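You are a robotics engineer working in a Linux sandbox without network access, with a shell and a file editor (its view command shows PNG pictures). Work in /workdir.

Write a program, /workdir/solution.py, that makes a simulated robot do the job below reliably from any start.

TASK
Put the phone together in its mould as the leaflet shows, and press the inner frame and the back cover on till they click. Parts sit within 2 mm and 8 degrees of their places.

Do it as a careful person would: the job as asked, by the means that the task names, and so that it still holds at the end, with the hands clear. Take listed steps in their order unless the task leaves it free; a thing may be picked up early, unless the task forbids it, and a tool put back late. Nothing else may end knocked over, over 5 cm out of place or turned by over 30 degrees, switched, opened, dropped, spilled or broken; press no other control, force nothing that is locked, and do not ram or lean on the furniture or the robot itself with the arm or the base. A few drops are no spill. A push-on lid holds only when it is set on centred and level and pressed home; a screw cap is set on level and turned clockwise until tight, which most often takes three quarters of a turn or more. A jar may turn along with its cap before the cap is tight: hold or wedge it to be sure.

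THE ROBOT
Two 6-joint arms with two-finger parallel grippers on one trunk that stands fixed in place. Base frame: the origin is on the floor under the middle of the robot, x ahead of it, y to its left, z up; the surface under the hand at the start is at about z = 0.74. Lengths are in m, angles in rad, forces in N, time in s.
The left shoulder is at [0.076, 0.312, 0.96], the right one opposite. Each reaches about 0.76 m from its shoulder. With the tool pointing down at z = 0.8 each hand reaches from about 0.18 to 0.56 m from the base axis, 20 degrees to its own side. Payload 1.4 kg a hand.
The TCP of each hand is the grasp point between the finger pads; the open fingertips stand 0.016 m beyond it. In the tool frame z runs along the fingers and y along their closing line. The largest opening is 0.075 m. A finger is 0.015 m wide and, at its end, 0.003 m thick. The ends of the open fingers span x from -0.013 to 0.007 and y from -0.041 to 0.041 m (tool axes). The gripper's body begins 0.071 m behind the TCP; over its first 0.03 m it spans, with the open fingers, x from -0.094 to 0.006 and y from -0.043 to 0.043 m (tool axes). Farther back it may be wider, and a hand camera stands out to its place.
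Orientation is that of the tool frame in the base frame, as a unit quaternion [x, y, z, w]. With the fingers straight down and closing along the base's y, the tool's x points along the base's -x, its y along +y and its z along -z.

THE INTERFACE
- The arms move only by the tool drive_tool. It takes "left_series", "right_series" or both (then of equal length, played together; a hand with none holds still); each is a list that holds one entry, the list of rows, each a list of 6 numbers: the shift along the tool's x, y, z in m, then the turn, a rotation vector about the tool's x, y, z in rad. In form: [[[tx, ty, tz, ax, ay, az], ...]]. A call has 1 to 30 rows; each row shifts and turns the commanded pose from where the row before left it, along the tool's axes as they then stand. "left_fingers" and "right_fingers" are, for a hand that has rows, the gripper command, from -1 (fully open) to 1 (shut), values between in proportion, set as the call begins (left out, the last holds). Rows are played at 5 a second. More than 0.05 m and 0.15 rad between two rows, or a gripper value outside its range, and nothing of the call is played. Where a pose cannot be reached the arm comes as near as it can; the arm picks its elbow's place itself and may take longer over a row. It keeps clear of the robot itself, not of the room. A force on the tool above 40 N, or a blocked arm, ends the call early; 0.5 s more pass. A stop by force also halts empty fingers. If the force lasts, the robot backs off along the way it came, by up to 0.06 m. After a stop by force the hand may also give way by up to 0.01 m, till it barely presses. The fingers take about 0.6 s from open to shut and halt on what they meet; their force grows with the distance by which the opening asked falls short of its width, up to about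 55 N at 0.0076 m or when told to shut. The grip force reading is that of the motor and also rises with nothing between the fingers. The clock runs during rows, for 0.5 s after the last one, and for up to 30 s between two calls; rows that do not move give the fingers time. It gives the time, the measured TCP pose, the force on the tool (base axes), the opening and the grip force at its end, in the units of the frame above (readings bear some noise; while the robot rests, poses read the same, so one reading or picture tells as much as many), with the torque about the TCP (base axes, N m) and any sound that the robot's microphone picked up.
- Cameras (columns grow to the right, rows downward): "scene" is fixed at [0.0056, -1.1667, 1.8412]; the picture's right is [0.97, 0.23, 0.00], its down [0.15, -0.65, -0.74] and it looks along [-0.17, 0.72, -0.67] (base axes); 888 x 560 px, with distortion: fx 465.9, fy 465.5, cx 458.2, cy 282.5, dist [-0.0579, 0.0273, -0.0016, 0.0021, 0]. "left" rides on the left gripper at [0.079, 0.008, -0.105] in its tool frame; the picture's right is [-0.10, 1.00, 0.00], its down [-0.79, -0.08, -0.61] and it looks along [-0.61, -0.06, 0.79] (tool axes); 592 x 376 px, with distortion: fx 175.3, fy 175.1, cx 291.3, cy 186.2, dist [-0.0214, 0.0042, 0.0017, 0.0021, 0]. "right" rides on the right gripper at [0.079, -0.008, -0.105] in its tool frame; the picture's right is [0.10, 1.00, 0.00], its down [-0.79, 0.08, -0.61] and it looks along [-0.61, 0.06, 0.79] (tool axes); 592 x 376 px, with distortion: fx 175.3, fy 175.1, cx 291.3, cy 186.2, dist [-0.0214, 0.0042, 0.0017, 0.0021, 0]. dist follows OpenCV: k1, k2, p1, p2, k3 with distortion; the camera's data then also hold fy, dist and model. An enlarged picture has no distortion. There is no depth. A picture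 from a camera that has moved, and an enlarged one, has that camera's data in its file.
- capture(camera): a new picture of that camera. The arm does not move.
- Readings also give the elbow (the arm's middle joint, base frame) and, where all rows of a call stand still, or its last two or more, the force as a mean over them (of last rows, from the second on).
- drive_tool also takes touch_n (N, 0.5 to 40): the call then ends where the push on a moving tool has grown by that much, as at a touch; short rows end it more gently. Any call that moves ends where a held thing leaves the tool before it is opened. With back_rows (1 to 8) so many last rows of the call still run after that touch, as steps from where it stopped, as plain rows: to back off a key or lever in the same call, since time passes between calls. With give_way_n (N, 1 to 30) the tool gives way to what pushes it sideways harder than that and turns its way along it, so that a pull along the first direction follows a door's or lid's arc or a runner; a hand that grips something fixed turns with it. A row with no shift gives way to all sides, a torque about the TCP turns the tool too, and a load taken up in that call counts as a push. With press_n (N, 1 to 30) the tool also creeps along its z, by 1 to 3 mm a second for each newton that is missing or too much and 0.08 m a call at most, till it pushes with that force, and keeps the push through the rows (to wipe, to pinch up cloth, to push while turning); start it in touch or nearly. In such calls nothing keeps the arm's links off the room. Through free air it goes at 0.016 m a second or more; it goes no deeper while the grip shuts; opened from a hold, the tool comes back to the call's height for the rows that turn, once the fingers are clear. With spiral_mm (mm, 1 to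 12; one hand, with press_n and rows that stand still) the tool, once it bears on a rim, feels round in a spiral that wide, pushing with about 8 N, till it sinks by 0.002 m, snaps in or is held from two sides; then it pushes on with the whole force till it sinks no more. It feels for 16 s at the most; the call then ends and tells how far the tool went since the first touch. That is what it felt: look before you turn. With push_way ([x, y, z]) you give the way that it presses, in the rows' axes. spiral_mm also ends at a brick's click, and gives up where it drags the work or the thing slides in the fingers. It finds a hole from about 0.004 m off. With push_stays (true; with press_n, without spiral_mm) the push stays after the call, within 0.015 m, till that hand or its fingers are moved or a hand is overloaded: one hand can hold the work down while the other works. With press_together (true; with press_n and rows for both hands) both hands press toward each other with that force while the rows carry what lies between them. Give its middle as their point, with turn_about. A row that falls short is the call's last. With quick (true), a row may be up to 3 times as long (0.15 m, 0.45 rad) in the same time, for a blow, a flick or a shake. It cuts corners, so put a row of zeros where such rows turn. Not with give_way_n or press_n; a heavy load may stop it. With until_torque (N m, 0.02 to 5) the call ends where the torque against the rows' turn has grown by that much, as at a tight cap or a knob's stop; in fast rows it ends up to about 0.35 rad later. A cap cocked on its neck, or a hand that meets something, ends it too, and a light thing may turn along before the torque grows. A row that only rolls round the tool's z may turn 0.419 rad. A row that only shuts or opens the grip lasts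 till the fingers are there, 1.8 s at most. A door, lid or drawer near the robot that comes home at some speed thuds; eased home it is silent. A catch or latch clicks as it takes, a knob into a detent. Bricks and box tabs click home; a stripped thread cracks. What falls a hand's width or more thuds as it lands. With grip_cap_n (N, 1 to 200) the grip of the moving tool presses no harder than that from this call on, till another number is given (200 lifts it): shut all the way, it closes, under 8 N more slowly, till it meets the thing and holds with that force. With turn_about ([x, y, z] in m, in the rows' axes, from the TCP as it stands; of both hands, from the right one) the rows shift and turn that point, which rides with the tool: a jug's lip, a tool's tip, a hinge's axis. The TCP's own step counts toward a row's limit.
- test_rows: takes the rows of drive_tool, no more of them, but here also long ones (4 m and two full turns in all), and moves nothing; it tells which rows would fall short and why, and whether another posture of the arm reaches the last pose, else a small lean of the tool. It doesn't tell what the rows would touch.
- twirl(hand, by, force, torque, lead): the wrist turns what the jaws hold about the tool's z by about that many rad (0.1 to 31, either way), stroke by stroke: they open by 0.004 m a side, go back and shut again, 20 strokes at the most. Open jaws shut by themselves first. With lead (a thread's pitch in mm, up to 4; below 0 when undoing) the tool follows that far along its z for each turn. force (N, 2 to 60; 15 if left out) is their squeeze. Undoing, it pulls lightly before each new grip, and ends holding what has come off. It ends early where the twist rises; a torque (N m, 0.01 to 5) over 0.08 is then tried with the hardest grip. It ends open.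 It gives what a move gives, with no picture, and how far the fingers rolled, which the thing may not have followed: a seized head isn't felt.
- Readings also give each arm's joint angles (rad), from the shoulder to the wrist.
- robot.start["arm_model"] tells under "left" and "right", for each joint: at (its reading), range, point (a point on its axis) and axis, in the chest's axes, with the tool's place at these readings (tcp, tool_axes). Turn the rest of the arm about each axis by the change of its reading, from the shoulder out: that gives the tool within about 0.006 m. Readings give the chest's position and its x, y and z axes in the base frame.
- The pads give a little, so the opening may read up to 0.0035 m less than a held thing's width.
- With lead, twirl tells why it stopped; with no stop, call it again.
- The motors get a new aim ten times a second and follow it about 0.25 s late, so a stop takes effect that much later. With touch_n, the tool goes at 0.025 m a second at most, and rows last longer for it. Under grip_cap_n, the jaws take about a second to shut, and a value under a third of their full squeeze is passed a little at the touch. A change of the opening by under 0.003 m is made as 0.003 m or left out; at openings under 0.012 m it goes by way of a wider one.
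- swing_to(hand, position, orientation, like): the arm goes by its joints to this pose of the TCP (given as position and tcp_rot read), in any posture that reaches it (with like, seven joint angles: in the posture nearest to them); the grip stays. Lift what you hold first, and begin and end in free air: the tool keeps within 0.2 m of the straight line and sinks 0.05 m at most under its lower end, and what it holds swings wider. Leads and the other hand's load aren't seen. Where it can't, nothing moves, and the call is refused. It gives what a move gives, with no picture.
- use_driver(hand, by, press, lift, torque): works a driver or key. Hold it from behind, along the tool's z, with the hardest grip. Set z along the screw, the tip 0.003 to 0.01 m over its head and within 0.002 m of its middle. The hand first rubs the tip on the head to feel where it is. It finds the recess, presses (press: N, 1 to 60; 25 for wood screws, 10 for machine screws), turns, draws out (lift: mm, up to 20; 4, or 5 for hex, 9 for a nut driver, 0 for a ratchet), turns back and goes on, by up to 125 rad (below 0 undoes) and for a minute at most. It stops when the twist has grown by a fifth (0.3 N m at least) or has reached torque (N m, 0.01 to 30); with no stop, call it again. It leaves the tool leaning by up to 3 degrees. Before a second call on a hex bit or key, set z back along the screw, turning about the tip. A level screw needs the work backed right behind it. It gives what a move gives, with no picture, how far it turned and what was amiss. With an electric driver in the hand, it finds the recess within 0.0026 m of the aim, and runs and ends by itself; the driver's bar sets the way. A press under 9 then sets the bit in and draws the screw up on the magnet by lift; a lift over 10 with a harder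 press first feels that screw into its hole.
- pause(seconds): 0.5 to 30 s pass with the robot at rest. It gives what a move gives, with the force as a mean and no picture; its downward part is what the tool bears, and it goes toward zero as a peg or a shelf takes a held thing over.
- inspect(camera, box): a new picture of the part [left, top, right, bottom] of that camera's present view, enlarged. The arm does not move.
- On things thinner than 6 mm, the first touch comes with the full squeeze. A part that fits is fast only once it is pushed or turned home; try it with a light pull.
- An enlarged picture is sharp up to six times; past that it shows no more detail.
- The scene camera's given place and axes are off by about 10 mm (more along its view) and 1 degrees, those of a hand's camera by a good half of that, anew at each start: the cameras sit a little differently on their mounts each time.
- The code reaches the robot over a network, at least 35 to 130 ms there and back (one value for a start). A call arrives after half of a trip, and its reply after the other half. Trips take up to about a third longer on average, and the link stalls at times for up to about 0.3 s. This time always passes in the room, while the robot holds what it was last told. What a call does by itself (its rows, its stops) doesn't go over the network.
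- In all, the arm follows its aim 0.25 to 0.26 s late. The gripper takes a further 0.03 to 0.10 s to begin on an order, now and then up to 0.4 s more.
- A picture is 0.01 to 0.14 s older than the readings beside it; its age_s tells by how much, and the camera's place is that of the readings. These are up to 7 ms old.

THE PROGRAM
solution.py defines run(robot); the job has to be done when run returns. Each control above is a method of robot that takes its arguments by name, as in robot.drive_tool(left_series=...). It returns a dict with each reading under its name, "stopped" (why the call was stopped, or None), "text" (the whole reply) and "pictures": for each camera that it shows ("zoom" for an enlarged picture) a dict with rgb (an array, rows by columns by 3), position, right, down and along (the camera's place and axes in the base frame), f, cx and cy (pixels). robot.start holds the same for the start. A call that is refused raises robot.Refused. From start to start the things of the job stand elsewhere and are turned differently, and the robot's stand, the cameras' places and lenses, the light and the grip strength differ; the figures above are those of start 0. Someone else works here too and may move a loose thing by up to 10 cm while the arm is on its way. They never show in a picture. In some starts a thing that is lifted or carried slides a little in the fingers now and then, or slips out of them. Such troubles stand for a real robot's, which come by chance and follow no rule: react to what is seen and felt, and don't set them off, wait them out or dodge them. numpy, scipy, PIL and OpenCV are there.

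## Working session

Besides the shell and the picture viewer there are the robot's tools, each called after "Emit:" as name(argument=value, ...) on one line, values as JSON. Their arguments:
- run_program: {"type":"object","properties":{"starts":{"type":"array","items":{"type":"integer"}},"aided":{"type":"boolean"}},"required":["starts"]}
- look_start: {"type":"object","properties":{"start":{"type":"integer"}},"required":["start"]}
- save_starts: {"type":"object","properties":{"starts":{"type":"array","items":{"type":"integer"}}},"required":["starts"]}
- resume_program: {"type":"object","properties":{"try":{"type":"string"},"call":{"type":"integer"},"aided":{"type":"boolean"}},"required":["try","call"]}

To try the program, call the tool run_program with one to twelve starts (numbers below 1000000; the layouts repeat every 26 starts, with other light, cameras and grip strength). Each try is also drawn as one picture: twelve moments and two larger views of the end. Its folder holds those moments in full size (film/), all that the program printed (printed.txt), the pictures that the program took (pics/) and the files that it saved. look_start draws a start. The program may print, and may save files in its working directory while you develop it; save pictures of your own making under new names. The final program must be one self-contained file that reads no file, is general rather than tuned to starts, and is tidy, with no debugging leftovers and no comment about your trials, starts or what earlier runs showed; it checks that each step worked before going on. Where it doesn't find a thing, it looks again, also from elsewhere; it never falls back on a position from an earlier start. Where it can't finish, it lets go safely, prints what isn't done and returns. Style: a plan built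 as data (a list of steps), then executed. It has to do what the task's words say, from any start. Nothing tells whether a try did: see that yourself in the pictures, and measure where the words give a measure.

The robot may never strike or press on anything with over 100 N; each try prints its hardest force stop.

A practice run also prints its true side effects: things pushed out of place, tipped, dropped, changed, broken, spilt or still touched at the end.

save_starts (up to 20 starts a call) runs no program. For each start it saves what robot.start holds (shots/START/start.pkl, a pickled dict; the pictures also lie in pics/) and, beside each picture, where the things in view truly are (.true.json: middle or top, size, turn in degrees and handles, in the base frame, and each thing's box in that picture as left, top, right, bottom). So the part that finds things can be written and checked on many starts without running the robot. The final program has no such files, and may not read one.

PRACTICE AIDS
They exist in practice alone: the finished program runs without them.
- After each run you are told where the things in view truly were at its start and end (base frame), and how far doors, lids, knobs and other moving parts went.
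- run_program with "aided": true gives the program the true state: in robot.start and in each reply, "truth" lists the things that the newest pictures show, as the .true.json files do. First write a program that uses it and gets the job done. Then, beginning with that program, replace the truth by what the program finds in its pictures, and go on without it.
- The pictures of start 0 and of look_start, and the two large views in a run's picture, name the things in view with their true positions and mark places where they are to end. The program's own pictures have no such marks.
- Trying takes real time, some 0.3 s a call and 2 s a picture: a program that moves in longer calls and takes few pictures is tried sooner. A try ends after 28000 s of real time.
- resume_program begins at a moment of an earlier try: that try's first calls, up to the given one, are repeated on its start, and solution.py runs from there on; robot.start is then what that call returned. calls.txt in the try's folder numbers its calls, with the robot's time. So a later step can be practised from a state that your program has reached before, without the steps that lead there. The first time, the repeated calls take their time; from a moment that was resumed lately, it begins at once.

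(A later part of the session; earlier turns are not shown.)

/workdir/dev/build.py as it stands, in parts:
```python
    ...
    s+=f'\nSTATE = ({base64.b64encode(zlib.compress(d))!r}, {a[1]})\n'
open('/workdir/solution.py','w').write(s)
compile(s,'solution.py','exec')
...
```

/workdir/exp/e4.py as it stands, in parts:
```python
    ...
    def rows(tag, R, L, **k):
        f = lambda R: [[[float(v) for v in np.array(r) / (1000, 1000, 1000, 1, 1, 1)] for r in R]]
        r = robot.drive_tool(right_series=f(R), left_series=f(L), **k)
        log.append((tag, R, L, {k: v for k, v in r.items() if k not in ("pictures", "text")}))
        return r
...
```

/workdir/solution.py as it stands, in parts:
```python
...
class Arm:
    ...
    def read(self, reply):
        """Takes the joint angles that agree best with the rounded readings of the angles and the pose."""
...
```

```bash
cd /workdir; python3 dev/picks.py 087 | cut -c1-330; python3 dev/relstat.py 087; grep -B8 -A28 "TROUBLE" runs/087_start387/log.txt | cut -c1-210
```

```text
logic board 12 pitch [ 0.  0. 15.] kick [0.3 0.7 0.8] ih z [-1.1 -0.4  0.3] tilt rms [2.2 0.6] rel [3.  4.2 5.9] spare2 0%
charging board 12 pitch [ 0.3  9.  14.7] kick [0.2 0.5 0.9] ih z [-1.7 -0.8  0.3] tilt rms [3.5 1.5] rel [3.9 5.3 6.5] spare2 0%
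large camera 12 pitch [ 0.   9.  29.7] kick [0.2 0.4 0.4] ih z [-1.3 -0.4  0.4] tilt rms [1.1 0.4] rel [2.7 3.6 4.5] spare2 0%
small camera 12 pitch [ 0.  21.  35.4] kick [0.1 0.4 0.4] ih z [-1.6 -0.6  0.6] tilt rms [2.3 2.3] rel [2.2 3.3 5.1] spare2 0%
     087_start367 p 24.0 el [1.21, 1.84] sp [0.0, 0.0, -0.49] at [1.08, 1.33, 0.65] kick [0.1, -0.2, -0.0] ih [-0.21, 1.5, 4.0] rel [-0.33, -0.27, 2.6] 3.0 [0.1, -0.2, -0.0] off [0.18, 0.18, 0.48] ['coax']
     087_start370 p 30.0 el [1.7, 0.91] sp [0.0, 0.0, -0.67] at [-0.46, 0.01, 0.12] kick [-0.1, -0.0, 0.0] ih [-1.03, -2.67, 0.54] rel [-0.34, -0.44, 3.01] 3.0 [-0.1, 0.0, 0.2] off [0, 0, 0] ['the small camera is not where it was c 216']
     087_start382 p 36.0 el [1.17, 1.74] sp [0.0, 0.0, -0.85] at [0.07, 0.49, -0.64] kick [-0.0, 0.1, 0.0] ih [-0.45, -0.4, 0.21] rel [0.5, 0.32, 4.32] 3.0 [0.0, -0.1, -0.1] off [-0.66, 0.73, 0.97] ['coax']
     087_start387 p 21.0 el [1.16, 1.82] sp [0.0, 0.0, -0.4] at [-0.0, 0.93, -0.09] kick [-0.2, 0.3, 0.1] ih [0.12, -0.25, 0.33] rel [0, 0, 0] None None off [0, 0, 0] ['the small camera has slipped c 178']
earpiece 12 pitch [ 0.   7.5 20.7] kick [0.4 0.7 0.8] ih z [-1.6 -0.6  0.2] tilt rms [2.9 1.2] rel [3.  4.8 8.1] spare2 0%
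     087_start370 p 18.0 el [1.8, 0.89] sp [0.0, 0.0, -0.15] at [-0.29, -1.18, 0.23] kick [0.2, -0.2, -0.1] ih [-0.71, -1.11, -0.42] rel [-0.22, -0.25, 4.88] 3.0 [0.2, 1.7, 0.2] off [1.08, 0.85, -0.16] ['coax', 'coax']
selfie camera 12 pitch [ 3.  15.  26.4] kick [0.3 0.6 1.1] ih z [-1.9 -1.   0.3] tilt rms [1.2 2.1] rel [2.8 4.5 5.3] spare2 0%
     087_start382 p 27.0 el [1.15, 1.41] sp [0.0, 0.0, -0.94] at [0.37, 0.06, -0.18] kick [0.0, 0.0, 0.0] ih [-1.79, -1.93, 2.24] rel [-0.1, 0.41, 5.02] 3.0 [0.1, -0.1, -0.2] off [0.75, -0.18, 0.78] ['coax']
     087_start383 p 33.0 el [1.2, 1.4] sp [0.0, 0.0, -1.11] at [-0.98, 0.77, 0.51] kick [0.1, -0.0, 0.2] ih [-0.43, 0.59, 3.43] rel [-0.22, -0.32, 4.29] 3.0 [-0.2, 0.3, 0.1] off [0.29, -0.15, 0.42] ['coax']
motor 12 pitch [ 0.  9. 12.] kick [0.3 0.6 0.9] ih z [-1.4 -0.4  0.2] tilt rms [2.2 1.7] rel [2.3 3.1 3.7] spare2 0%
loudspeaker 12 pitch [6.  6.  8.7] kick [0.1 0.5 0.5] ih z [-0.5  0.2  0.9] tilt rms [0.9 0.4] rel [1.9 3.4 5.2] spare2 0%
logic board 3 9 op [29.  29.2 38.2] dt [1.3 1.7 1.7 1.8 1.9] kick [0.5 1.3 1.3] notseated 0
logic board 5 2 op [38.  38.1 38.2] dt [1.2 1.3 1.4 1.6 1.7] kick [0.8 0.9 0.9] notseated 0
logic board 8 1 op [38.1 38.1 38.1] dt [1.4 1.4 1.4 1.4 1.4] kick [0.2 0.2 0.2] notseated 0
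charging board 3 2 op [23.  24.9 26.8] dt [1.2 1.2 1.2 1.3 1.3] kick [0.4 0.6 0.6] notseated 0
charging board 5 3 op [23.2 23.2 23.4] dt [1.2 1.3 1.4 1.4 1.4] kick [0.5 0.5 0.5] notseated 0
charging board 8 7 op [22.9 23.2 23.6] dt [1.3 1.3 1.4 1.4 1.9] kick [0.4 0.8 1.3] notseated 0
large camera 3 12 op [14.3 14.5 14.6] dt [1.7 1.7 1.7 1.8 2.5] kick [1.4 2.  2.8] notseated 0
small camera 3 11 op [ 9.9 10.2 10.5] dt [1.2 1.2 1.4 1.7 1.8] kick [0.2 0.5 1.2] notseated 0
small camera 8 1 op [9.9 9.9 9.9] dt [2. 2. 2. 2. 2.] kick [0.8 0.8 0.8] notseated 0
earpiece 3 9 op [14.4 14.5 14.6] dt [1.2 1.6 1.7 1.7 2. ] kick [1.7 2.4 2.9] notseated 0
earpiece 8 3 op [14.4 14.5 14.7] dt [1.3 1.3 1.3 1.4 1.4] kick [0.8 1.7 1.9] notseated 0
selfie camera 3 12 op [6.8 7.  7.7] dt [1.3 1.4 1.6 1.7 1.8] kick [0.3 1.1 2.2] notseated 0
motor 3 7 op [8.8 8.9 9.4] dt [1.2 1.3 1.4 1.6 1.8] kick [0.3 1.2 1.9] notseated 0
motor 5 1 op [9. 9. 9.] dt [1.4 1.4 1.4 1.4 1.4] kick [1.1 1.1 1.1] notseated 0
motor 8 4 op [8.6 8.7 9.2] dt [1.4 1.5 1.5 1.5 1.5] kick [0.2 0.5 0.6] notseated 0
loudspeaker 3 4 op [18.3 18.5 18.6] dt [1.7 1.7 1.7 1.7 1.8] kick [0.4 0.6 0.6] notseated 0
loudspeaker 8 8 op [18.3 18.4 18.5] dt [1.2 1.4 1.4 1.4 1.7] kick [0.3 1.  1.9] notseated 0
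battery 3 10 op [55.  69.  69.1] dt [1.2 1.4 1.4 1.6 1.7] kick [0.3 0.8 0.9] notseated 0
battery 8 2 op [69.  69.  69.1] dt [1.5 1.5 1.5 1.5 1.5] kick [0.6 1.  1. ] notseated 1
inner frame 8 12 op [44.3 67.  67.5] dt [1.1 1.3 1.3 1.4 1.5] kick [0.6 1.3 1.7] notseated 0
back cover 8 12 op [34.7 35.  67. ] dt [1.3 1.4 1.5 1.7 1.8] kick [0.5 1.4 1.6] notseated 0
  L36l t238 c170 tip [203.5 -14.5  -0.8] d [-0.2  0.7 -0.1] all 0.77/183 mat 0.82/91 +rul 1.00/22 sma 0.95/76 [200.33 -14.92 -3.20 0.00 0.00 -2.21] 
  HOPS 4 first [-0.7  0.1 -0.2] rms [0.6 0.9 0.9] bias [-0.  -0.   0.1 -0.3  0.  -0.1]
  CLOSED at [-0.00 0.93 -0.09 0.03 -0.43 -0.36] opening 10.00 of 11 kick [-0.2  0.3  0.1]
  L37l t241 c174 tip [203.5 -14.4  -0.8] d [ 0.5 -0.5  0.2] all 0.80/167 mat 0.99/112 +rul 1.00/22 sma 0.92/54 [200.25 -14.15 -3.07 0.26 -0.79 -2.28] 
     held 0.92/55 10.00 [-0.03 0.00 0.04 0.00 -0.06 0.00] to seat [155.23 -15.24 -5.07 0.26 -0.79 -2.30]
  IN HAND [0.40 -0.06 0.12 -0.25 0.33 -0.31]
  L38l t247 c178 tip [48.9  1.  26.3] d [ 1.5 -0.2  0.9] mou 0.98/576 
     held 0.43/26 10.00 [-0.33 -0.00 -0.91 0.00 -2.61 -0.00] to seat [0.64 0.08 22.10 0.28 -0.44 -0.04]
TROUBLE the small camera has slipped c 178
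STATE small camera 178
  L39l t249 c181 tip [47.6  1.5 25.8] d [-0.6  0.7 -0.1] mou 0.97/569 
     held 0.77/48 10.00 [0.08 -0.01 -0.15 -0.01 0.09 -0.00] to seat [-0.70 0.52 21.54 0.25 -0.33 -0.03]
  AIM left c 182
  L40l t255 c186 tip [47.8  0.1  9.4] d [-0.2  0.1 -0.3] mou 0.96/515 
     held 0.89/55 10.00 [0.03 -0.01 -0.12 -0.01 -0.33 0.00] to seat [-0.51 -0.91 5.16 -0.01 0.18 0.01]
  L41l t269 c193 tip [48.9  0.7  6.4] d [ 0.8 -0.2  0.4] mou 0.97/497 
     held 0.85/53 10.00 [0.06 -0.01 -0.19 -0.01 -0.45 -0.00] to seat [0.67 -0.26 2.13 0.14 -0.41 -0.09]
  L42l t273 c196 tip [47.7  0.6  6.3] d [-0.3 -0.4 -0.5] mou 0.97/494 
     held 0.80/49 10.00 [0.01 -0.01 -0.12 -0.00 -0.34 -0.00] to seat [-0.53 -0.39 2.12 0.05 -0.24 -0.07]
  HOPS 7 first [-0.3 -1.1 -1.3] rms [0.6 0.4 0.6] bias [-0.  -0.1  0.1 -0.3 -0.1 -0. ]
  RELEASE small camera [-0.54 -0.40 2.12 -0.20 0.09 -0.07] spare 3.00 c 196
     kick [ 0.2 -0.2 -0.1]
  L43l t278 c201 tip [48.7  1.6 20.3] d [-0.3  0.7  0.3] mou 0.97/529 sma 0.91/73 [45.41 1.13 1.99 0.13 -0.75 0.10] 
  L44l t281 c204 tip [118.2   1.7  20.6] d [-1.2  0.5 -0.4] mou 0.91/279 sma 1.00/80 [45.14 1.19 2.24 0.49 -0.46 0.20] 
  OFFSET small camera [0.13 0.18 0.24 0.49 -0.46 0.19] sd z 0.17 c 204
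STATE earpiece 204
PICK earpiece left spot [-2.55 0.00 0.04 0.00 0.00 0.00] roll/pitch [  0. -12.] elbows (1.22 1.77) cost 9.56 cpu 0.81 c 204
  L45l t286 c208 tip [202.6 -99.   20. ] d [-1.4  0.5 -1. ] all 0.79/144 mat 0.84/101 +rul 0.91/20 ear 0.87/87 [205.06 -99.92 -3.20 0.00 0.00 -3.04] 
  AIM left c 209
  L46l t292 c213 tip [ 204.2 -100.7    2.7] d [ 0.1 -0.5  0.1] all 0.95/167 mat 1.00/114 +rul 1.00/20 ear 0.83/83 [205.05 -99.92 -3.20 0.00 0.00 -2.96] 
  L47l t295 c216 tip [ 203.8 -100.8   -1.9] d [ 0.3 -0.6  0.1] all 0.82/143 mat 0.87/98 -rul 0.89/17 ear 0.83/83 [205.05 -99.92 -3.20 0.00 0.00 -2.90] 
  HOPS 2 first [-0.  -0.3  0.3] rms [0.6 0.4 0.2] bias [-0.  -0.   0.1 -0.2 -0.  -0.1]
  CLOSED at [-0.33 -1.24 -0.44 -0.08 0.26 -0.26] opening 14.40 of 15 kick [ 0.6 -0.5  0.1]
  L48l t298 c220 tip [ 204.1 -100.8   -2. ] d [-0.2  0.8  0. ] all 0.98/139 mat 1.00/113 +rul 1.00/22 !ear 0.73/61 [205.50 -100.75 -0.75 0.82 -0.29 -3.00] ear 0.85/71 [206.64 -100.91 -1.71 -0.35 -1.52 -2.80] 
     held 1.00/50 14.40 [0.36 0.00 -0.65 -0.00 -1.23 0.01] to seat [139.17 -59.89 -3.71 -0.35 -1.52 -2.79]
  IN HAND [-1.73 0.01 -1.66 0.24 1.70 -0.34]
  L49l t304 c224 tip [ 67.2 -42.8  26.7] d [ 2.7 -1.1  1.4] mou 0.93/440 
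```

```bash
cd /workdir; grep -B12 -A16 "TROUBLE" runs/087_start370/log.txt | cut -c1-250; echo; grep -B8 -A3 "TROUBLE" runs/087_start383/log.txt | cut -c1-250
```

```text
     held 0.90/53 10.30 [-0.05 0.00 0.07 -0.00 -0.06 0.00] to seat [154.68 -15.76 -3.93 0.66 2.72 -0.60]
  IN HAND [-0.47 -0.18 -1.03 -2.67 0.54 0.19]
  L38r t310 c203 tip [45.9  8.8 25.6] d [ 1.1  2.7 -1.5] mou 0.73/646 
     held 0.90/53 10.30 [-0.11 0.00 0.20 -0.00 1.16 0.00] to seat [0.58 4.20 21.84 0.71 3.02 0.00]
  AIM right c 204
  L39r t316 c208 tip [45.2  4.  11. ] d [-0.   0.1  0.1] mou 0.78/650 
     held 0.92/54 10.30 [-0.05 0.00 0.08 -0.00 -0.04 0.00] to seat [-0.14 -0.55 7.19 0.37 2.51 -0.17]
  L40r t319 c211 tip [44.9  4.1  6.8] d [-0.6 -0.5 -0.3] mou 0.77/621 
     held 0.92/54 10.30 [-0.03 0.00 0.04 0.00 -0.11 0.00] to seat [-0.46 -0.42 3.01 0.67 2.75 0.02]
  HOPS 2 first [-0.  -0.7 -1. ] rms [0.3 0.1 0.8] bias [-0.  -0.1 -0.  -0.  -0.1 -0.2]
  RELEASE small camera [-0.34 -0.44 3.01 0.13 0.09 0.01] spare 3.00 c 211
     kick [-0.1  0.   0.2]
TROUBLE the small camera is not where it was c 216
  L41r t325 c216 tip [44.2  4.8 21.2] d [ 1.1  0.4 -0.2] mou 0.75/637 !sma 0.57/46 [45.01 2.12 3.54 6.00 -0.07 -1.01] !sma 0.53/44 [44.99 3.45 2.77 6.48 -0.09 -1.13] 
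STATE small camera 216
  L42l t339 c224 tip [ 12.7 -59.  147.1] d [-0.5  0.1 -0.6] all 0.81/872 mat 0.99/330 mou 0.98/308 ++++++rul 1.00/55 
cand small camera ((0.66 44.59 1.24 2.57 1.09) (0.46 -23.71 112.63 -6.54 2.18) (0.43 -31.98 107.56 -1.91 2.84))
  L43l t344 c227 tip [45.2  4.5 28.5] d [-0.3  0.2 -0.1] mou 0.83/671 sma 0.86/69 [45.26 0.66 2.12 -6.09 -0.88 1.52] 
  L44l t347 c230 tip [-21.8  22.3  29.8] d [-0.   0.1  1. ] mou 0.75/639 !sma 0.68/54 [44.62 -0.36 3.37 -7.28 -0.46 1.54] sma 0.66/53 [45.66 0.19 2.41 -6.81 -0.98 2.37] 
  L45l t350 c233 tip [46.4  6.3 30.9] d [-0.6  0.2 -1.1] mou 0.87/642 sma 0.90/72 [45.49 0.57 1.85 -9.23 -0.41 -1.47] 
  L46l t352 c236 tip [-20.1  22.8  28.1] d [ 1.5 -0.6  1.1] mou 0.79/624 sma 0.81/65 [44.95 -0.28 2.94 -9.98 -0.02 -1.38] 
  OFFSET small camera [-0.16 -1.43 0.94 -9.98 -0.02 -1.39] sd z 0.22 c 236
  COAX small camera
  L47l t357 c239 tip [42.3  9.1 20.9] d [-0.9  1.1 -1.3] mou 0.76/657 
  AIM left c 240
  L48l t362 c243 tip [44.   7.3 16. ] d [-0.3  0.1 -0.2] mou 0.75/644 
  L49l t368 c246 tip [46.   7.  11.6] d [ 0.1 -0.1  0.1] mou 0.74/629 
  HOPS 3 first [-0.7 -0.4  0.2] rms [1.1 0.4 0.9] bias [ 0.  -0.  -0.1 -0.1 -0.1 -0.1]
  PUSH clicks 0 calls 4 tip [45.9 17.8  6.9]

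PICK inner frame left spot [51.90 0.00 0.35 0.00 0.00 90.00] roll/pitch [  0. -21.] elbows (0.96 1.40) cost 21.26 cpu 9.83 c 573
  L119l t901 c577 tip [-92.7  87.4  23.6] d [2.1 0.4 1.7] all 0.67/285 !mat 0.33/96 mat 0.86/104 mou 0.86/104 inn 0.77/226 [-148.16 84.05 -3.20 0.00 0.00 -0.13] 
  AIM left c 578
  L120l t908 c582 tip [-97.5  86.6   4.9] d [-0.1  0.2  0.8] all 0.64/138 mat 0.88/52 !mou 0.60/87 mou 0.81/91 inn 0.78/226 [-148.08 83.99 -3.20 0.00 0.00 -0.12] 
  L121l t937 c594 tip [-97.8  87.1  -0.7] d [-0.4  0.   0.1] !all 0.60/127 !all 0.60/127 all 0.77/134 !mat 0.39/39 mat 0.83/44 mou 0.92/93 inn 0.76/219 [-148.05 83.99 -3.20 0.00 0.00 -0.11] 
  HOPS 11 first [-1.1 -0.4  0.4] rms [0.7 1.1 1.4] bias [-0.  -0.  -0.2 -0.1 -0.1  0. ]
  CLOSED at [0.60 1.09 0.11 0.01 0.07 0.06] opening 44.80 of 45.40 kick [-1.5 -0.7 -1.9]
  L122l t941 c598 tip [-98.2  86.2  -3.9] d [ 0.5 -0.5 -1.8] !all 0.19/115 !all 0.19/115 !all 0.42/128 !all 0.42/128 all 0.49/124 mat 0.75/91 !mou 0.61/62 !mou 0.74/84 inn 0.83/227 [-150.15 83.42 -4.70 -0.02 -0.19 0.38] 
TROUBLE the fingers have a poor hold on the inner frame c 598
STATE inner frame 600
  L123l t951 c607 tip [-151.6   16.5  149.9] d [-1.2  0.1  0.8] all 0.88/514 mat 0.87/235 mou 0.91/285 
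cand inner frame ((0.82 -151.68 84.13 -3.45 0.24) (0.38 -57.53 63.40 -5.14 -177.88) (0.32 -89.41 129.32 -17.09 -91.00))
```

```bash
cd /workdir; for r in runs/087_*; do echo $r $(grep -m1 "^PICK large" $r/log.txt | cut -c18-100) $(grep -A1 "RELEASE large" $r/log.txt | cut -c24-); done; echo; for r in runs/087_*; do echo $r $(grep -m1 "^PICK earp" $r/log.txt | cut -c14-100) $(grep -A1 "RELEASE earp" $r/log.txt| cut -c19-); done
```

```text
runs/087_start367 left spot [0.00 0.00 0.12 0.00 0.00 0.00] roll/pitch [ 0. -9.] elbows (1.17 1.51) [0.01 0.62 2.20 0.26 -0.07 -0.08] spare 3.00 c 179 .2]
runs/087_start368 right spot [0.00 0.00 0.43 0.00 0.00 0.00] roll/pitch [ 0. -0.] elbows (1.98 1.82) [-0.05 0.16 4.01 -0.12 0.02 -0.17] spare 3.00 c 180 .1]
runs/087_start370 right spot [0.00 0.00 -0.64 0.00 0.00 180.00] roll/pitch [ 0. -33.] elbows (1.23 [0.46 -0.25 5.32 0.28 0.14 -0.06] spare 3.00 c 167 .9]
runs/087_start373 right spot [0.00 0.00 0.43 0.00 0.00 0.00] roll/pitch [ 0. -0.] elbows (1.42 1.16) [-0.62 0.46 3.67 0.19 0.09 0.06] spare 3.00 c 176 .3]
runs/087_start378 right spot [0.00 0.00 0.43 0.00 0.00 0.00] roll/pitch [ 0. -0.] elbows (1.41 1.15) [0.31 -0.48 3.06 0.10 -0.29 -0.13] spare 3.00 c 169 .2]
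runs/087_start379 right spot [0.00 0.00 -0.27 0.00 0.00 180.00] roll/pitch [ 0. -21.] elbows (1.26 [-0.39 0.06 3.60 -0.18 -0.03 0.02] spare 3.00 c 195 .4]
runs/087_start380 right spot [0.00 0.00 0.43 0.00 0.00 0.00] roll/pitch [ 0. -0.] elbows (1.41 1.15) [-0.29 0.61 2.67 -0.08 0.13 0.02] spare 3.00 c 202 .2]
runs/087_start382 left spot [0.00 0.00 -0.46 0.00 0.00 0.00] roll/pitch [ 0. -27.] elbows (1.17 1.2 [-0.01 -0.27 4.08 -0.00 -0.03 0.05] spare 3.00 c 166 .3]
runs/087_start383 left spot [0.00 0.00 -0.55 0.00 0.00 0.00] roll/pitch [ 0. -30.] elbows (1.14 1.1 [-0.66 0.22 3.42 0.01 0.02 -0.17] spare 3.00 c 188 .5]
runs/087_start384 right spot [0.00 0.00 -0.37 0.00 0.00 180.00] roll/pitch [ 0. -24.] elbows (1.25 [0.06 -0.04 4.51 0.15 0.02 -0.15] spare 3.00 c 202 .6]
runs/087_start387 left spot [0.00 0.00 0.12 0.00 0.00 0.00] roll/pitch [ 0. -9.] elbows (1.22 1.55) [0.21 0.35 3.97 0.22 -0.14 -0.17] spare 3.00 c 148
runs/087_start388 right spot [0.00 0.00 0.43 0.00 0.00 0.00] roll/pitch [ 0. -0.] elbows (1.75 1.58) [0.17 -0.09 3.21 0.03 -0.00 0.08] spare 3.00 c 164 .1]

runs/087_start367 left spot [-2.55 0.00 0.04 0.00 0.00 0.00] roll/pitch [ 0. -12.] elbows (1.20 1.74) c [-0.36 -0.39 4.75 -0.11 -0.23 -0.09] spare 3.00 c 319 0.2]
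runs/087_start368 right spot [0.00 0.00 0.45 0.00 0.00 180.00] roll/pitch [ 0. -0.] elbows (2.35 1.81) c [-0.19 0.46 2.94 -0.21 0.01 -0.07] spare 3.00 c 259 . 0.1]
runs/087_start370 right spot [0.00 0.00 -0.15 0.00 0.00 180.00] roll/pitch [ 0. -18.] elbows (1.80 0.89 [-0.22 -0.25 4.88 0.14 0.01 0.14] spare 3.00 c 299 0.2]
runs/087_start373 right spot [0.00 0.00 0.45 0.00 0.00 180.00] roll/pitch [ 0. -0.] elbows (1.87 1.12) c [0.31 -0.34 8.21 0.13 -0.04 0.05] spare 8 c 265 .2 -0.2]
runs/087_start378 right spot [0.00 0.00 0.45 0.00 0.00 180.00] roll/pitch [ 0. -0.] elbows (1.87 1.12) c [-0.05 -0.17 9.53 -0.29 0.00 0.16] spare 8 c 279 .7 0.2]
runs/087_start379 right spot [0.00 0.00 0.25 0.00 0.00 180.00] roll/pitch [ 0. -6.] elbows (1.80 0.93) c [-0.46 -0.54 3.99 0.09 0.05 -0.04] spare 3.00 c 311 .4 -0.5]
runs/087_start380 right spot [0.00 0.00 0.45 0.00 0.00 180.00] roll/pitch [ 0. -0.] elbows (1.86 1.12) c [-0.27 -0.34 2.43 -0.04 -0.15 0.01] spare 3.00 c 325 .6 0.3]
runs/087_start382 left spot [0.00 0.00 -0.25 0.00 0.00 0.00] roll/pitch [ 0. -21.] elbows (1.22 1.44) c [-0.16 0.03 3.35 -0.10 0.08 -0.02] spare 3.00 c 280 t 21.30 c 281
runs/087_start383 left spot [0.00 0.00 -0.34 0.00 0.00 0.00] roll/pitch [ 0. -24.] elbows (1.20 1.40) c [-0.33 -0.10 3.77 0.18 0.03 -0.04] spare 3.00 c 310 .8 0.2]
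runs/087_start384 right spot [0.00 0.00 0.14 0.00 0.00 180.00] roll/pitch [ 0. -9.] elbows (1.80 0.97) c [-0.36 -0.12 5.00 0.12 0.04 0.02] spare 3.00 c 287 .1 -0.2]
runs/087_start387 left spot [-2.55 0.00 0.04 0.00 0.00 0.00] roll/pitch [ 0. -12.] elbows (1.22 1.77) c [0.17 0.04 6.02 0.05 0.00 0.01] spare 3.00 c 235 .3 0. ]
runs/087_start388 right spot [0.00 0.00 0.45 0.00 0.00 180.00] roll/pitch [ 0. -0.] elbows (2.16 1.60) c [0.47 -0.34 7.33 -0.06 -0.08 0.08] spare 8 c 248 .7 -0.3]
```

```bash
cd /workdir; for r in runs/087_*; do echo $r $(grep -A2 "RELEASE large" $r/log.txt | grep -o "c [0-9]*$\|kick.*"); done
cat > exp/rel.txt <<'E'
import numpy as np, cv2
def run(robot):
    last = [robot.start]
    S = "SIDE"
    def f(w, rows=[[0] * 6], **k):
        if w is not None:
            k[S + "_fingers"] = 1 - 2 * w / 75
        r = robot.drive_tool(**{S + "_series": [rows]}, **k)
        print(w, rows[0], k, "%.1f s" % (r["time_s"] - last[0].get("time_s", 0)), "kick", (1000 * np.subtract(r[S + "_position"], last[0][S + "_position"])).round(1), "op %.1f" % (1000 * r[S + "_grip_width"]), r[S + "_gripper_force"])
        last[0] = r
    last[0] = robot.pause(seconds=0.5)
    tiny = [[0.0001, 0, 0, 0, 0, 0]]
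    VARIANT
E
python3 - <<'E'
s=open('/workdir/exp/rel.txt').read()
v='''f(18, tiny)
    f(None)
    f(21, tiny)
    f(None)
    f(19, tiny)
    f(None)
    f(21, tiny)
    f(None)'''
open('/workdir/solution.py','w').write(s.replace('VARIANT',v).replace('SIDE','right'))
E
```

```text
runs/087_start367 c 179 kick [ 0.4 -1.2 -0.2]
runs/087_start368 c 180 kick [-0.4 -1.8 -0.1]
runs/087_start370 c 167 kick [-0.2 -0.8 -0.9]
runs/087_start373 c 176 kick [-0.6 -0. 1.3]
runs/087_start378 c 169 kick [ 0.6 -1.9 -0.2]
runs/087_start379 c 195 kick [-0.8 -2.7 0.4]
runs/087_start380 c 202 kick [-0.6 -0.3 -0.2]
runs/087_start382 c 166 kick [ 0.3 -0.4 -0.3]
runs/087_start383 c 188 kick [ 0.4 -1.8 -0.5]
runs/087_start384 c 202 kick [ 0.1 -0.3 -0.6]
runs/087_start387 c 148 kick [0.1 0.1 0. ]
runs/087_start388 c 164 kick [ 0.5 -1.6 -0.1]
```

Emit:
resume_program(try="087_start388", call=164, aided=true)

```text
start 388: the program ran to its end; ended at 266 s after 9 calls; force stops 0; side effects: none; picture: runs/088_start388/film.png
truly, at the start (base frame, m): green logic board middle [0.388, -0.215, 0.752], turned -87.0 degrees; yellow charging board middle [0.388, 0.075, 0.752], turned -94.0 degrees; large rear camera middle [0.448, -0.205, 0.753], turned -84.0 degrees; small rear camera middle [0.448, -0.265, 0.753], turned -92.0 degrees; tiny selfie camera middle [0.403, -0.27, 0.752], turned -87.0 degrees; earpiece middle [0.363, -0.27, 0.752], turned -94.0 degrees; loudspeaker middle [0.388, 0.135, 0.752], turned -84.0 degrees; slim battery middle [0.551, -0.065, 0.752], turned -87.0 degrees; dark blue inner frame middle [0.548, 0.083, 0.752], turned -90.0 degrees; orange back cover middle [0.548, -0.213, 0.752], turned -90.0 degrees; stripped phone chassis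 middle [0.443, -0.065, 0.755], turned -90.0 degrees; aluminium phone mould middle [0.443, -0.065, 0.753], turned -90.0 degrees; blue parts mat middle [0.463, -0.065, 0.745], turned -90.0 degrees
truly, at the end (base frame, m): green logic board middle [0.432, -0.11, 0.757], turned -90.0 degrees; yellow charging board middle [0.46, -0.006, 0.758], turned -90.0 degrees; large rear camera middle [0.464, -0.128, 0.758], turned -90.0 degrees; small rear camera middle [0.448, -0.265, 0.753], turned -92.0 degrees; tiny selfie camera middle [0.403, -0.27, 0.752], turned -87.0 degrees; earpiece middle [0.363, -0.27, 0.752], turned -94.0 degrees; loudspeaker middle [0.388, 0.135, 0.752], turned -84.0 degrees; slim battery middle [0.551, -0.065, 0.752], turned -87.0 degrees; dark blue inner frame middle [0.548, 0.083, 0.752], turned -90.0 degrees; orange back cover middle [0.548, -0.213, 0.752], turned -90.0 degrees; stripped phone chassis middle [0.443, -0.065, 0.755], turned -90.0 degrees; aluminium phone mould middle [0.443, -0.065, 0.753], turned -90.0 degrees; blue parts mat middle [0.463, -0.065, 0.745], turned -90.0 degrees; phone leaflet middle [0.763, 0.028, 0.873], turned -87.0 degrees
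18 [0.0001, 0, 0, 0, 0, 0] {'right_fingers': 0.52} 1.3 s kick [-1.6 -0.3  0.2] op 17.7 0.3
None [0, 0, 0, 0, 0, 0] {} 0.8 s kick [0. 0. 0.] op 17.7 0.1
21 [0.0001, 0, 0, 0, 0, 0] {'right_fingers': 0.43999999999999995} 1.4 s kick [0.1 0.1 0. ] op 20.7 0.2
None [0, 0, 0, 0, 0, 0] {} 0.8 s kick [0.1 0.  0.1] op 20.7 0.0
19 [0.0001, 0, 0, 0, 0, 0] {'right_fingers': 0.4933333333333333} 0.8 s kick [0. 0. 0.] op 20.7 0.0
None [0, 0, 0, 0, 0, 0] {} 0.8 s kick [0.1 0.  0. ] op 20.7 0.2
21 [0.0001, 0, 0, 0, 0, 0] {'right_fingers': 0.43999999999999995} 0.8 s kick [0. 0. 0.] op 20.7 0.1
None [0, 0, 0, 0, 0, 0] {} 0.8 s kick [0.  0.1 0.1] op 20.7 0.1
```

```bash
cd /workdir; python3 - <<'E'
s=open('/workdir/exp/rel.txt').read()
v='''f(19)
    f(None, [[0, 0, -0.02, 0, 0, 0]])
    for d in (2.5, 3, 3.3, 3.6, 4, 4.5, 5, 8):
        for base in (6, 15):
            f(30)
            f(base)
            f(1000 * last[0][S + "_grip_width"] + d)'''
s=s.replace('VARIANT',v).replace('SIDE','right').replace("print(w, rows[0], k,","w != 30 and print(w and round(w, 1),")
open('/workdir/solution.py','w').write(s)
E
```

```text
(no output)
```

Emit:
resume_program(try="087_start388", call=164)

```text
start 388: the program ran to its end; ended at 325 s after 51 calls; force stops 0; side effects: none; picture: runs/089_start388/film.png
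truly, at the start (base frame, m): green logic board middle [0.388, -0.215, 0.752], turned -87.0 degrees; yellow charging board middle [0.388, 0.075, 0.752], turned -94.0 degrees; large rear camera middle [0.448, -0.205, 0.753], turned -84.0 degrees; small rear camera middle [0.448, -0.265, 0.753], turned -92.0 degrees; tiny selfie camera middle [0.403, -0.27, 0.752], turned -87.0 degrees; earpiece middle [0.363, -0.27, 0.752], turned -94.0 degrees; loudspeaker middle [0.388, 0.135, 0.752], turned -84.0 degrees; slim battery middle [0.551, -0.065, 0.752], turned -87.0 degrees; dark blue inner frame middle [0.548, 0.083, 0.752], turned -90.0 degrees; orange back cover middle [0.548, -0.213, 0.752], turned -90.0 degrees; stripped phone chassis middle [0.443, -0.065, 0.755], turned -90.0 degrees; aluminium phone mould middle [0.443, -0.065, 0.753], turned -90.0 degrees; blue parts mat middle [0.463, -0.065, 0.745], turned -90.0 degrees
truly, at the end (base frame, m): green logic board middle [0.432, -0.11, 0.757], turned -90.0 degrees; yellow charging board middle [0.46, -0.006, 0.758], turned -90.0 degrees; large rear camera middle [0.464, -0.128, 0.758], turned -90.0 degrees; small rear camera middle [0.448, -0.265, 0.753], turned -92.0 degrees; earpiece middle [0.363, -0.27, 0.752], turned -94.0 degrees; loudspeaker middle [0.388, 0.135, 0.752], turned -84.0 degrees; slim battery middle [0.551, -0.065, 0.752], turned -87.0 degrees; dark blue inner frame middle [0.548, 0.083, 0.752], turned -90.0 degrees; orange back cover middle [0.548, -0.213, 0.752], turned -90.0 degrees; stripped phone chassis middle [0.443, -0.065, 0.755], turned -90.0 degrees; aluminium phone mould middle [0.443, -0.065, 0.753], turned -90.0 degrees; blue parts mat middle [0.463, -0.065, 0.745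], turned -90.0 degrees; phone leaflet middle [0.763, 0.028, 0.873], turned -87.0 degrees
19 1.3 s kick [-1.7 -0.4 -0.1] op 18.6 0.1
None 0.8 s kick [-2.7 -1.5  8.4] op 18.4 0.0
6 2.2 s kick [-0.8  0.3  1.5] op 7.1 0.1
9.6 1.4 s kick [ 0.1 -0.2  0.1] op 10.1 0.1
15 1.6 s kick [0.  0.4 0.1] op 14.0 0.0
16.5 0.8 s kick [ 0.1 -0.2  0.1] op 17.0 0.0
6 2.2 s kick [-0.3  0.5  0.2] op 6.2 0.1
9.2 0.8 s kick [ 0.2 -0.2  0.1] op 8.5 0.0
15 1.6 s kick [0.  0.  0.2] op 15.4 0.1
18.4 1.3 s kick [ 0.   0.  -0.1] op 18.4 0.1
6 2.6 s kick [0.1 0.  0.1] op 5.1 0.0
8.4 1.3 s kick [0. 0. 0.] op 8.0 0.0
15 1.6 s kick [ 0.1 -0.1 -0.1] op 14.0 0.1
17.3 0.8 s kick [0. 0. 0.] op 17.0 0.0
6 2.2 s kick [-0.5 -0.1  0.3] op 6.2 0.1
9.8 1.4 s kick [0.  0.1 0. ] op 10.1 0.1
15 1.6 s kick [0.  0.4 0.1] op 14.3 0.0
17.9 0.8 s kick [ 0.   0.  -0.1] op 18.2 0.0
6 2.2 s kick [0.  0.  0.1] op 6.2 0.0
10.2 1.3 s kick [0.2 0.  0. ] op 10.3 0.1
15 1.7 s kick [ 0.  -0.1  0. ] op 14.3 0.1
18.3 1.3 s kick [0.  0.2 0.1] op 18.4 0.1
6 2.2 s kick [-0.2  0.   0.1] op 6.7 0.0
11.2 1.0 s kick [ 0.  -0.2  0. ] op 11.7 0.0
15 1.6 s kick [-0.1  0.   0. ] op 13.8 0.0
18.3 0.9 s kick [ 0.2 -0.1  0.4] op 18.6 0.1
6 2.0 s kick [0.  0.  0.1] op 7.4 0.1
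12.4 1.0 s kick [0. 0. 0.] op 12.4 0.0
15 1.6 s kick [0.  0.  0.1] op 14.5 0.1
19.5 1.0 s kick [0. 0. 0.] op 19.3 0.0
6 2.2 s kick [0.  0.  0.1] op 6.9 0.1
14.9 1.1 s kick [0. 0. 0.] op 14.7 0.0
15 1.3 s kick [0.4 0.6 1.1] op 14.7 0.1
22.7 1.1 s kick [ 0.  -0.7 -0.1] op 22.8 0.0
```

```bash
cd /workdir; for p in 065 066 069 080 087; do echo $p $(cat runs/${p}_*/log.txt | grep -o "COAX.*" | sort | uniq -c | tr -s ' ' | tr '\n' ';'); done; python3 dev/picks.py 065 066 069 080 | grep "coax\|^[a-z]" | sed 's/ sp \[.*ih \[/ ih [/' | cut -c1-230
```

```text
065 3 COAX back cover; 1 COAX battery; 1 COAX charging board; 1 COAX motor;
066 1 COAX back cover; 3 COAX charging board; 2 COAX earpiece; 2 COAX inner frame; 5 COAX selfie camera;
069 4 COAX back cover; 1 COAX charging board; 1 COAX earpiece; 1 COAX loudspeaker; 3 COAX selfie camera;
080 1 COAX back cover; 4 COAX charging board; 1 COAX inner frame; 1 COAX large camera; 2 COAX logic board; 2 COAX small camera;
087 3 COAX back cover; 1 COAX battery; 2 COAX earpiece; 1 COAX inner frame; 2 COAX selfie camera; 3 COAX small camera;
logic board 47 pitch [ 0.  6. 15.] kick [0.5 1.5 3.1] ih z [-1.1 -0.6  0.3] tilt rms [2.2 0.4] rel [3.2 4.  4.9] spare2 93%
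charging board 45 pitch [ 0.  6. 15.] kick [0.6 1.2 1.8] ih z [-1.4 -0.7  0.3] tilt rms [3.3 1.2] rel [3.5 4.4 6.2] spare2 38%
     065_start220 p 0.0 el [2.24, 1.74] ih [0.09, -4.6, 1.04] rel [-0.43, 0.02, 4.6] 2.0 [0.2, -0.2, -0.1] off [-0.73, -0.09, 0.4] ['coax']
     066_start278 p 6.0 el [1.87, 1.31] ih [-0.93, 1.12, 1.08] rel [-0.55, 0.25, 4.24] 2.0 [0.5, -0.1, -0.1] off [1.4, 0.26, 0.82] ['coax']
     066_start285 p 12.0 el [1.81, 1.08] ih [-0.87, 2.88, 1.07] rel [0.45, 0.27, 3.95] 2.0 [-0.4, -0.5, -0.4] off [0.42, 1.2, 0.17] ['coax']
     069_start321 p 15.0 el [1.77, 1.05] ih [-0.09, 3.31, 0.93] rel [0.2, 0.12, 3.53] 5.0 [1.1, -0.3, -0.2] off [-0.06, -0.12, 0.11] ['coax']
     080_start347 p 15.0 el [1.76, 1.05] ih [-0.23, -0.4, 1.39] rel [-0.26, 0.08, 4.63] 8.0 [-0.1, -0.4, 0.3] off [-0.1, -0.13, 0.27] ['coax']
     080_start355 p 6.0 el [1.82, 1.14] ih [-0.92, -1.06, 0.45] rel [0.35, 0.13, 4.21] 8.0 [2.5, -0.0, 0.4] off [1.47, 0.37, 0.91] ['coax']
     080_start358 p 9.0 el [1.77, 1.11] ih [0.3, 1.69, 1.21] rel [0.04, 0.44, 3.88] 2.0 [0.7, 0.3, 0.0] off [0.06, 0.15, 0.1] ['coax']
     080_start362 p 12.0 el [1.82, 1.1] ih [-0.08, -3.64, 1.67] rel [-0.19, -0.58, 3.77] 8.0 [0.7, -1.4, -0.4] off [-0.29, 0.15, 0.18] ['coax']
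large camera 44 pitch [ 0.   9.  31.2] kick [0.2 0.6 1.2] ih z [-1.1 -0.4  0.3] tilt rms [1.5 0.8] rel [2. 3. 4.] spare2 100%
     080_start358 p 24.0 el [1.25, 0.91] ih [-1.02, -1.39, 0.37] rel [0.44, -0.03, 3.97] 2.0 [-0.3, -0.2, -0.4] off [1.37, -1.39, -0.05] ['coax']
small camera 44 pitch [ 0.  18.  35.1] kick [0.2 0.5 1.4] ih z [-1.8 -0.7  0.1] tilt rms [2.  1.2] rel [2.2 2.9 3.8] spare2 100%
     080_start357 p 36.0 el [1.09, 1.69] ih [0.08, -0.29, 0.73] rel [0.43, -0.34, 2.92] 2.0 [1.0, -0.7, -0.4] off [-0.97, 1.0, 1.03] ['coax']
     080_start361 p 21.0 el [1.15, 1.82] ih [-1.53, 5.03, 1.45] rel [-0.2, 0.39, 3.91] 2.0 [0.4, -0.8, -0.7] off [0.85, -0.11, 0.44] ['coax']
earpiece 44 pitch [ 0.  9. 21.] kick [0.2 0.5 0.7] ih z [-1.3 -0.5  0.4] tilt rms [1.5 1.1] rel [2.4 3.6 8.4] spare2 91%
     066_start279 p 24.0 el [1.21, 1.4] ih [-0.41, 0.6, -0.68] rel [0.07, 0.22, 2.95] 2.0 [-0.7, 1.3, 0.1] off [0.54, 0.29, 0.47] ['coax', 'coax']
     069_start315 p 21.0 el [1.45, 1.89] ih [-0.93, -2.52, 1.25] rel [-0.22, -0.45, 3.69] 2.0 [-0.2, 0.1, -0.2] off [0.63, 0.07, 0.53] ['coax']
selfie camera 49 pitch [ 3. 15. 30.] kick [0.2 0.6 6.4] ih z [-2.4 -0.8  0.2] tilt rms [1.4 2.3] rel [2.5 3.4 4.8] spare2 100%
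     066_start270 p 3.0 el [1.82, 1.13] ih [-1.57, -1.68, -0.93] rel [0.18, 0.5, 5.66] 2.0 [-0.2, 0.4, 0.3] off [-0.62, 0.42, 0.82] ['coax']
     066_start273 p 3.0 el [1.88, 1.21] ih [-0.51, -0.36, 0.07] rel [-0.27, -0.56, 3.17] 2.0 [-0.2, -0.3, -0.2] off [-0.18, 0.01, 0.47] ['coax']
     066_start278 p 27.0 el [1.14, 1.4] ih [-1.1, 3.38, 0.75] rel [-0.51, -0.06, 2.91] 2.0 [0.2, -0.0, -0.2] off [0.1, 0.19, 1.01] ['coax']
     066_start279 p 33.0 el [1.21, 1.39] ih [0.18, 0.26, 2.62] rel [-0.03, 0.09, 3.37] 2.0 [0.0, -0.1, -0.1] off [-0.02, 0.14, 0.92] ['coax']
     066_start281 p 15.0 el [1.72, 0.98] ih [-3.03, 1.63, 1.85] rel [0.34, -0.22, 5.28] 2.0 [0.1, 0.1, -0.4] off [1.05, -0.32, 1.04] ['coax']
     069_start321 p 3.0 el [1.78, 1.33] ih [-1.32, -0.81, -0.17] rel [-0.54, -0.32, 3.74] 2.0 [0.3, 0.3, -0.2] off [-1.37, 0.01, 0.97] ['coax']
     069_start330 p 30.0 el [1.21, 1.44] ih [-0.86, -1.64, 2.57] rel [-0.69, 0.41, 3.04] 2.0 [-0.1, 0.1, -0.2] off [0.14, 0.42, 0.63] ['coax']
     069_start332 p 15.0 el [1.62, 0.96] ih [-1.76, -2.34, 0.98] rel [0.46, -0.21, 4.55] 2.0 [-0.5, -0.3, 0.2] off [-0.72, -0.1, 0.45] ['coax']
motor 43 pitch [ 0.  9. 12.] kick [0.2 0.6 1.1] ih z [-1.5 -0.5  0.2] tilt rms [2.3 1.3] rel [2.2 2.8 3.5] spare2 49%
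     065_start228 p 12.0 el [1.45, 1.28] ih [-0.33, -2.3, -2.49] rel [-0.42, -0.19, 2.6] 8.0 [0.5, 0.7, -0.1] off [-0.04, 1.91, -0.17] ['coax']
loudspeaker 43 pitch [6. 6. 6.] kick [0.6 1.1 1.6] ih z [-0.6  0.2  0.8] tilt rms [1. 1.] rel [2.4 3.1 4.7] spare2 26%
     069_start331 p 6.0 el [1.79, 1.47] ih [0.52, 0.04, 0.58] rel [-0.47, -0.13, 2.61] 5.0 [0.0, 0.0, -0.2] off [-1.62, -0.1, 0.9] ['coax']
```

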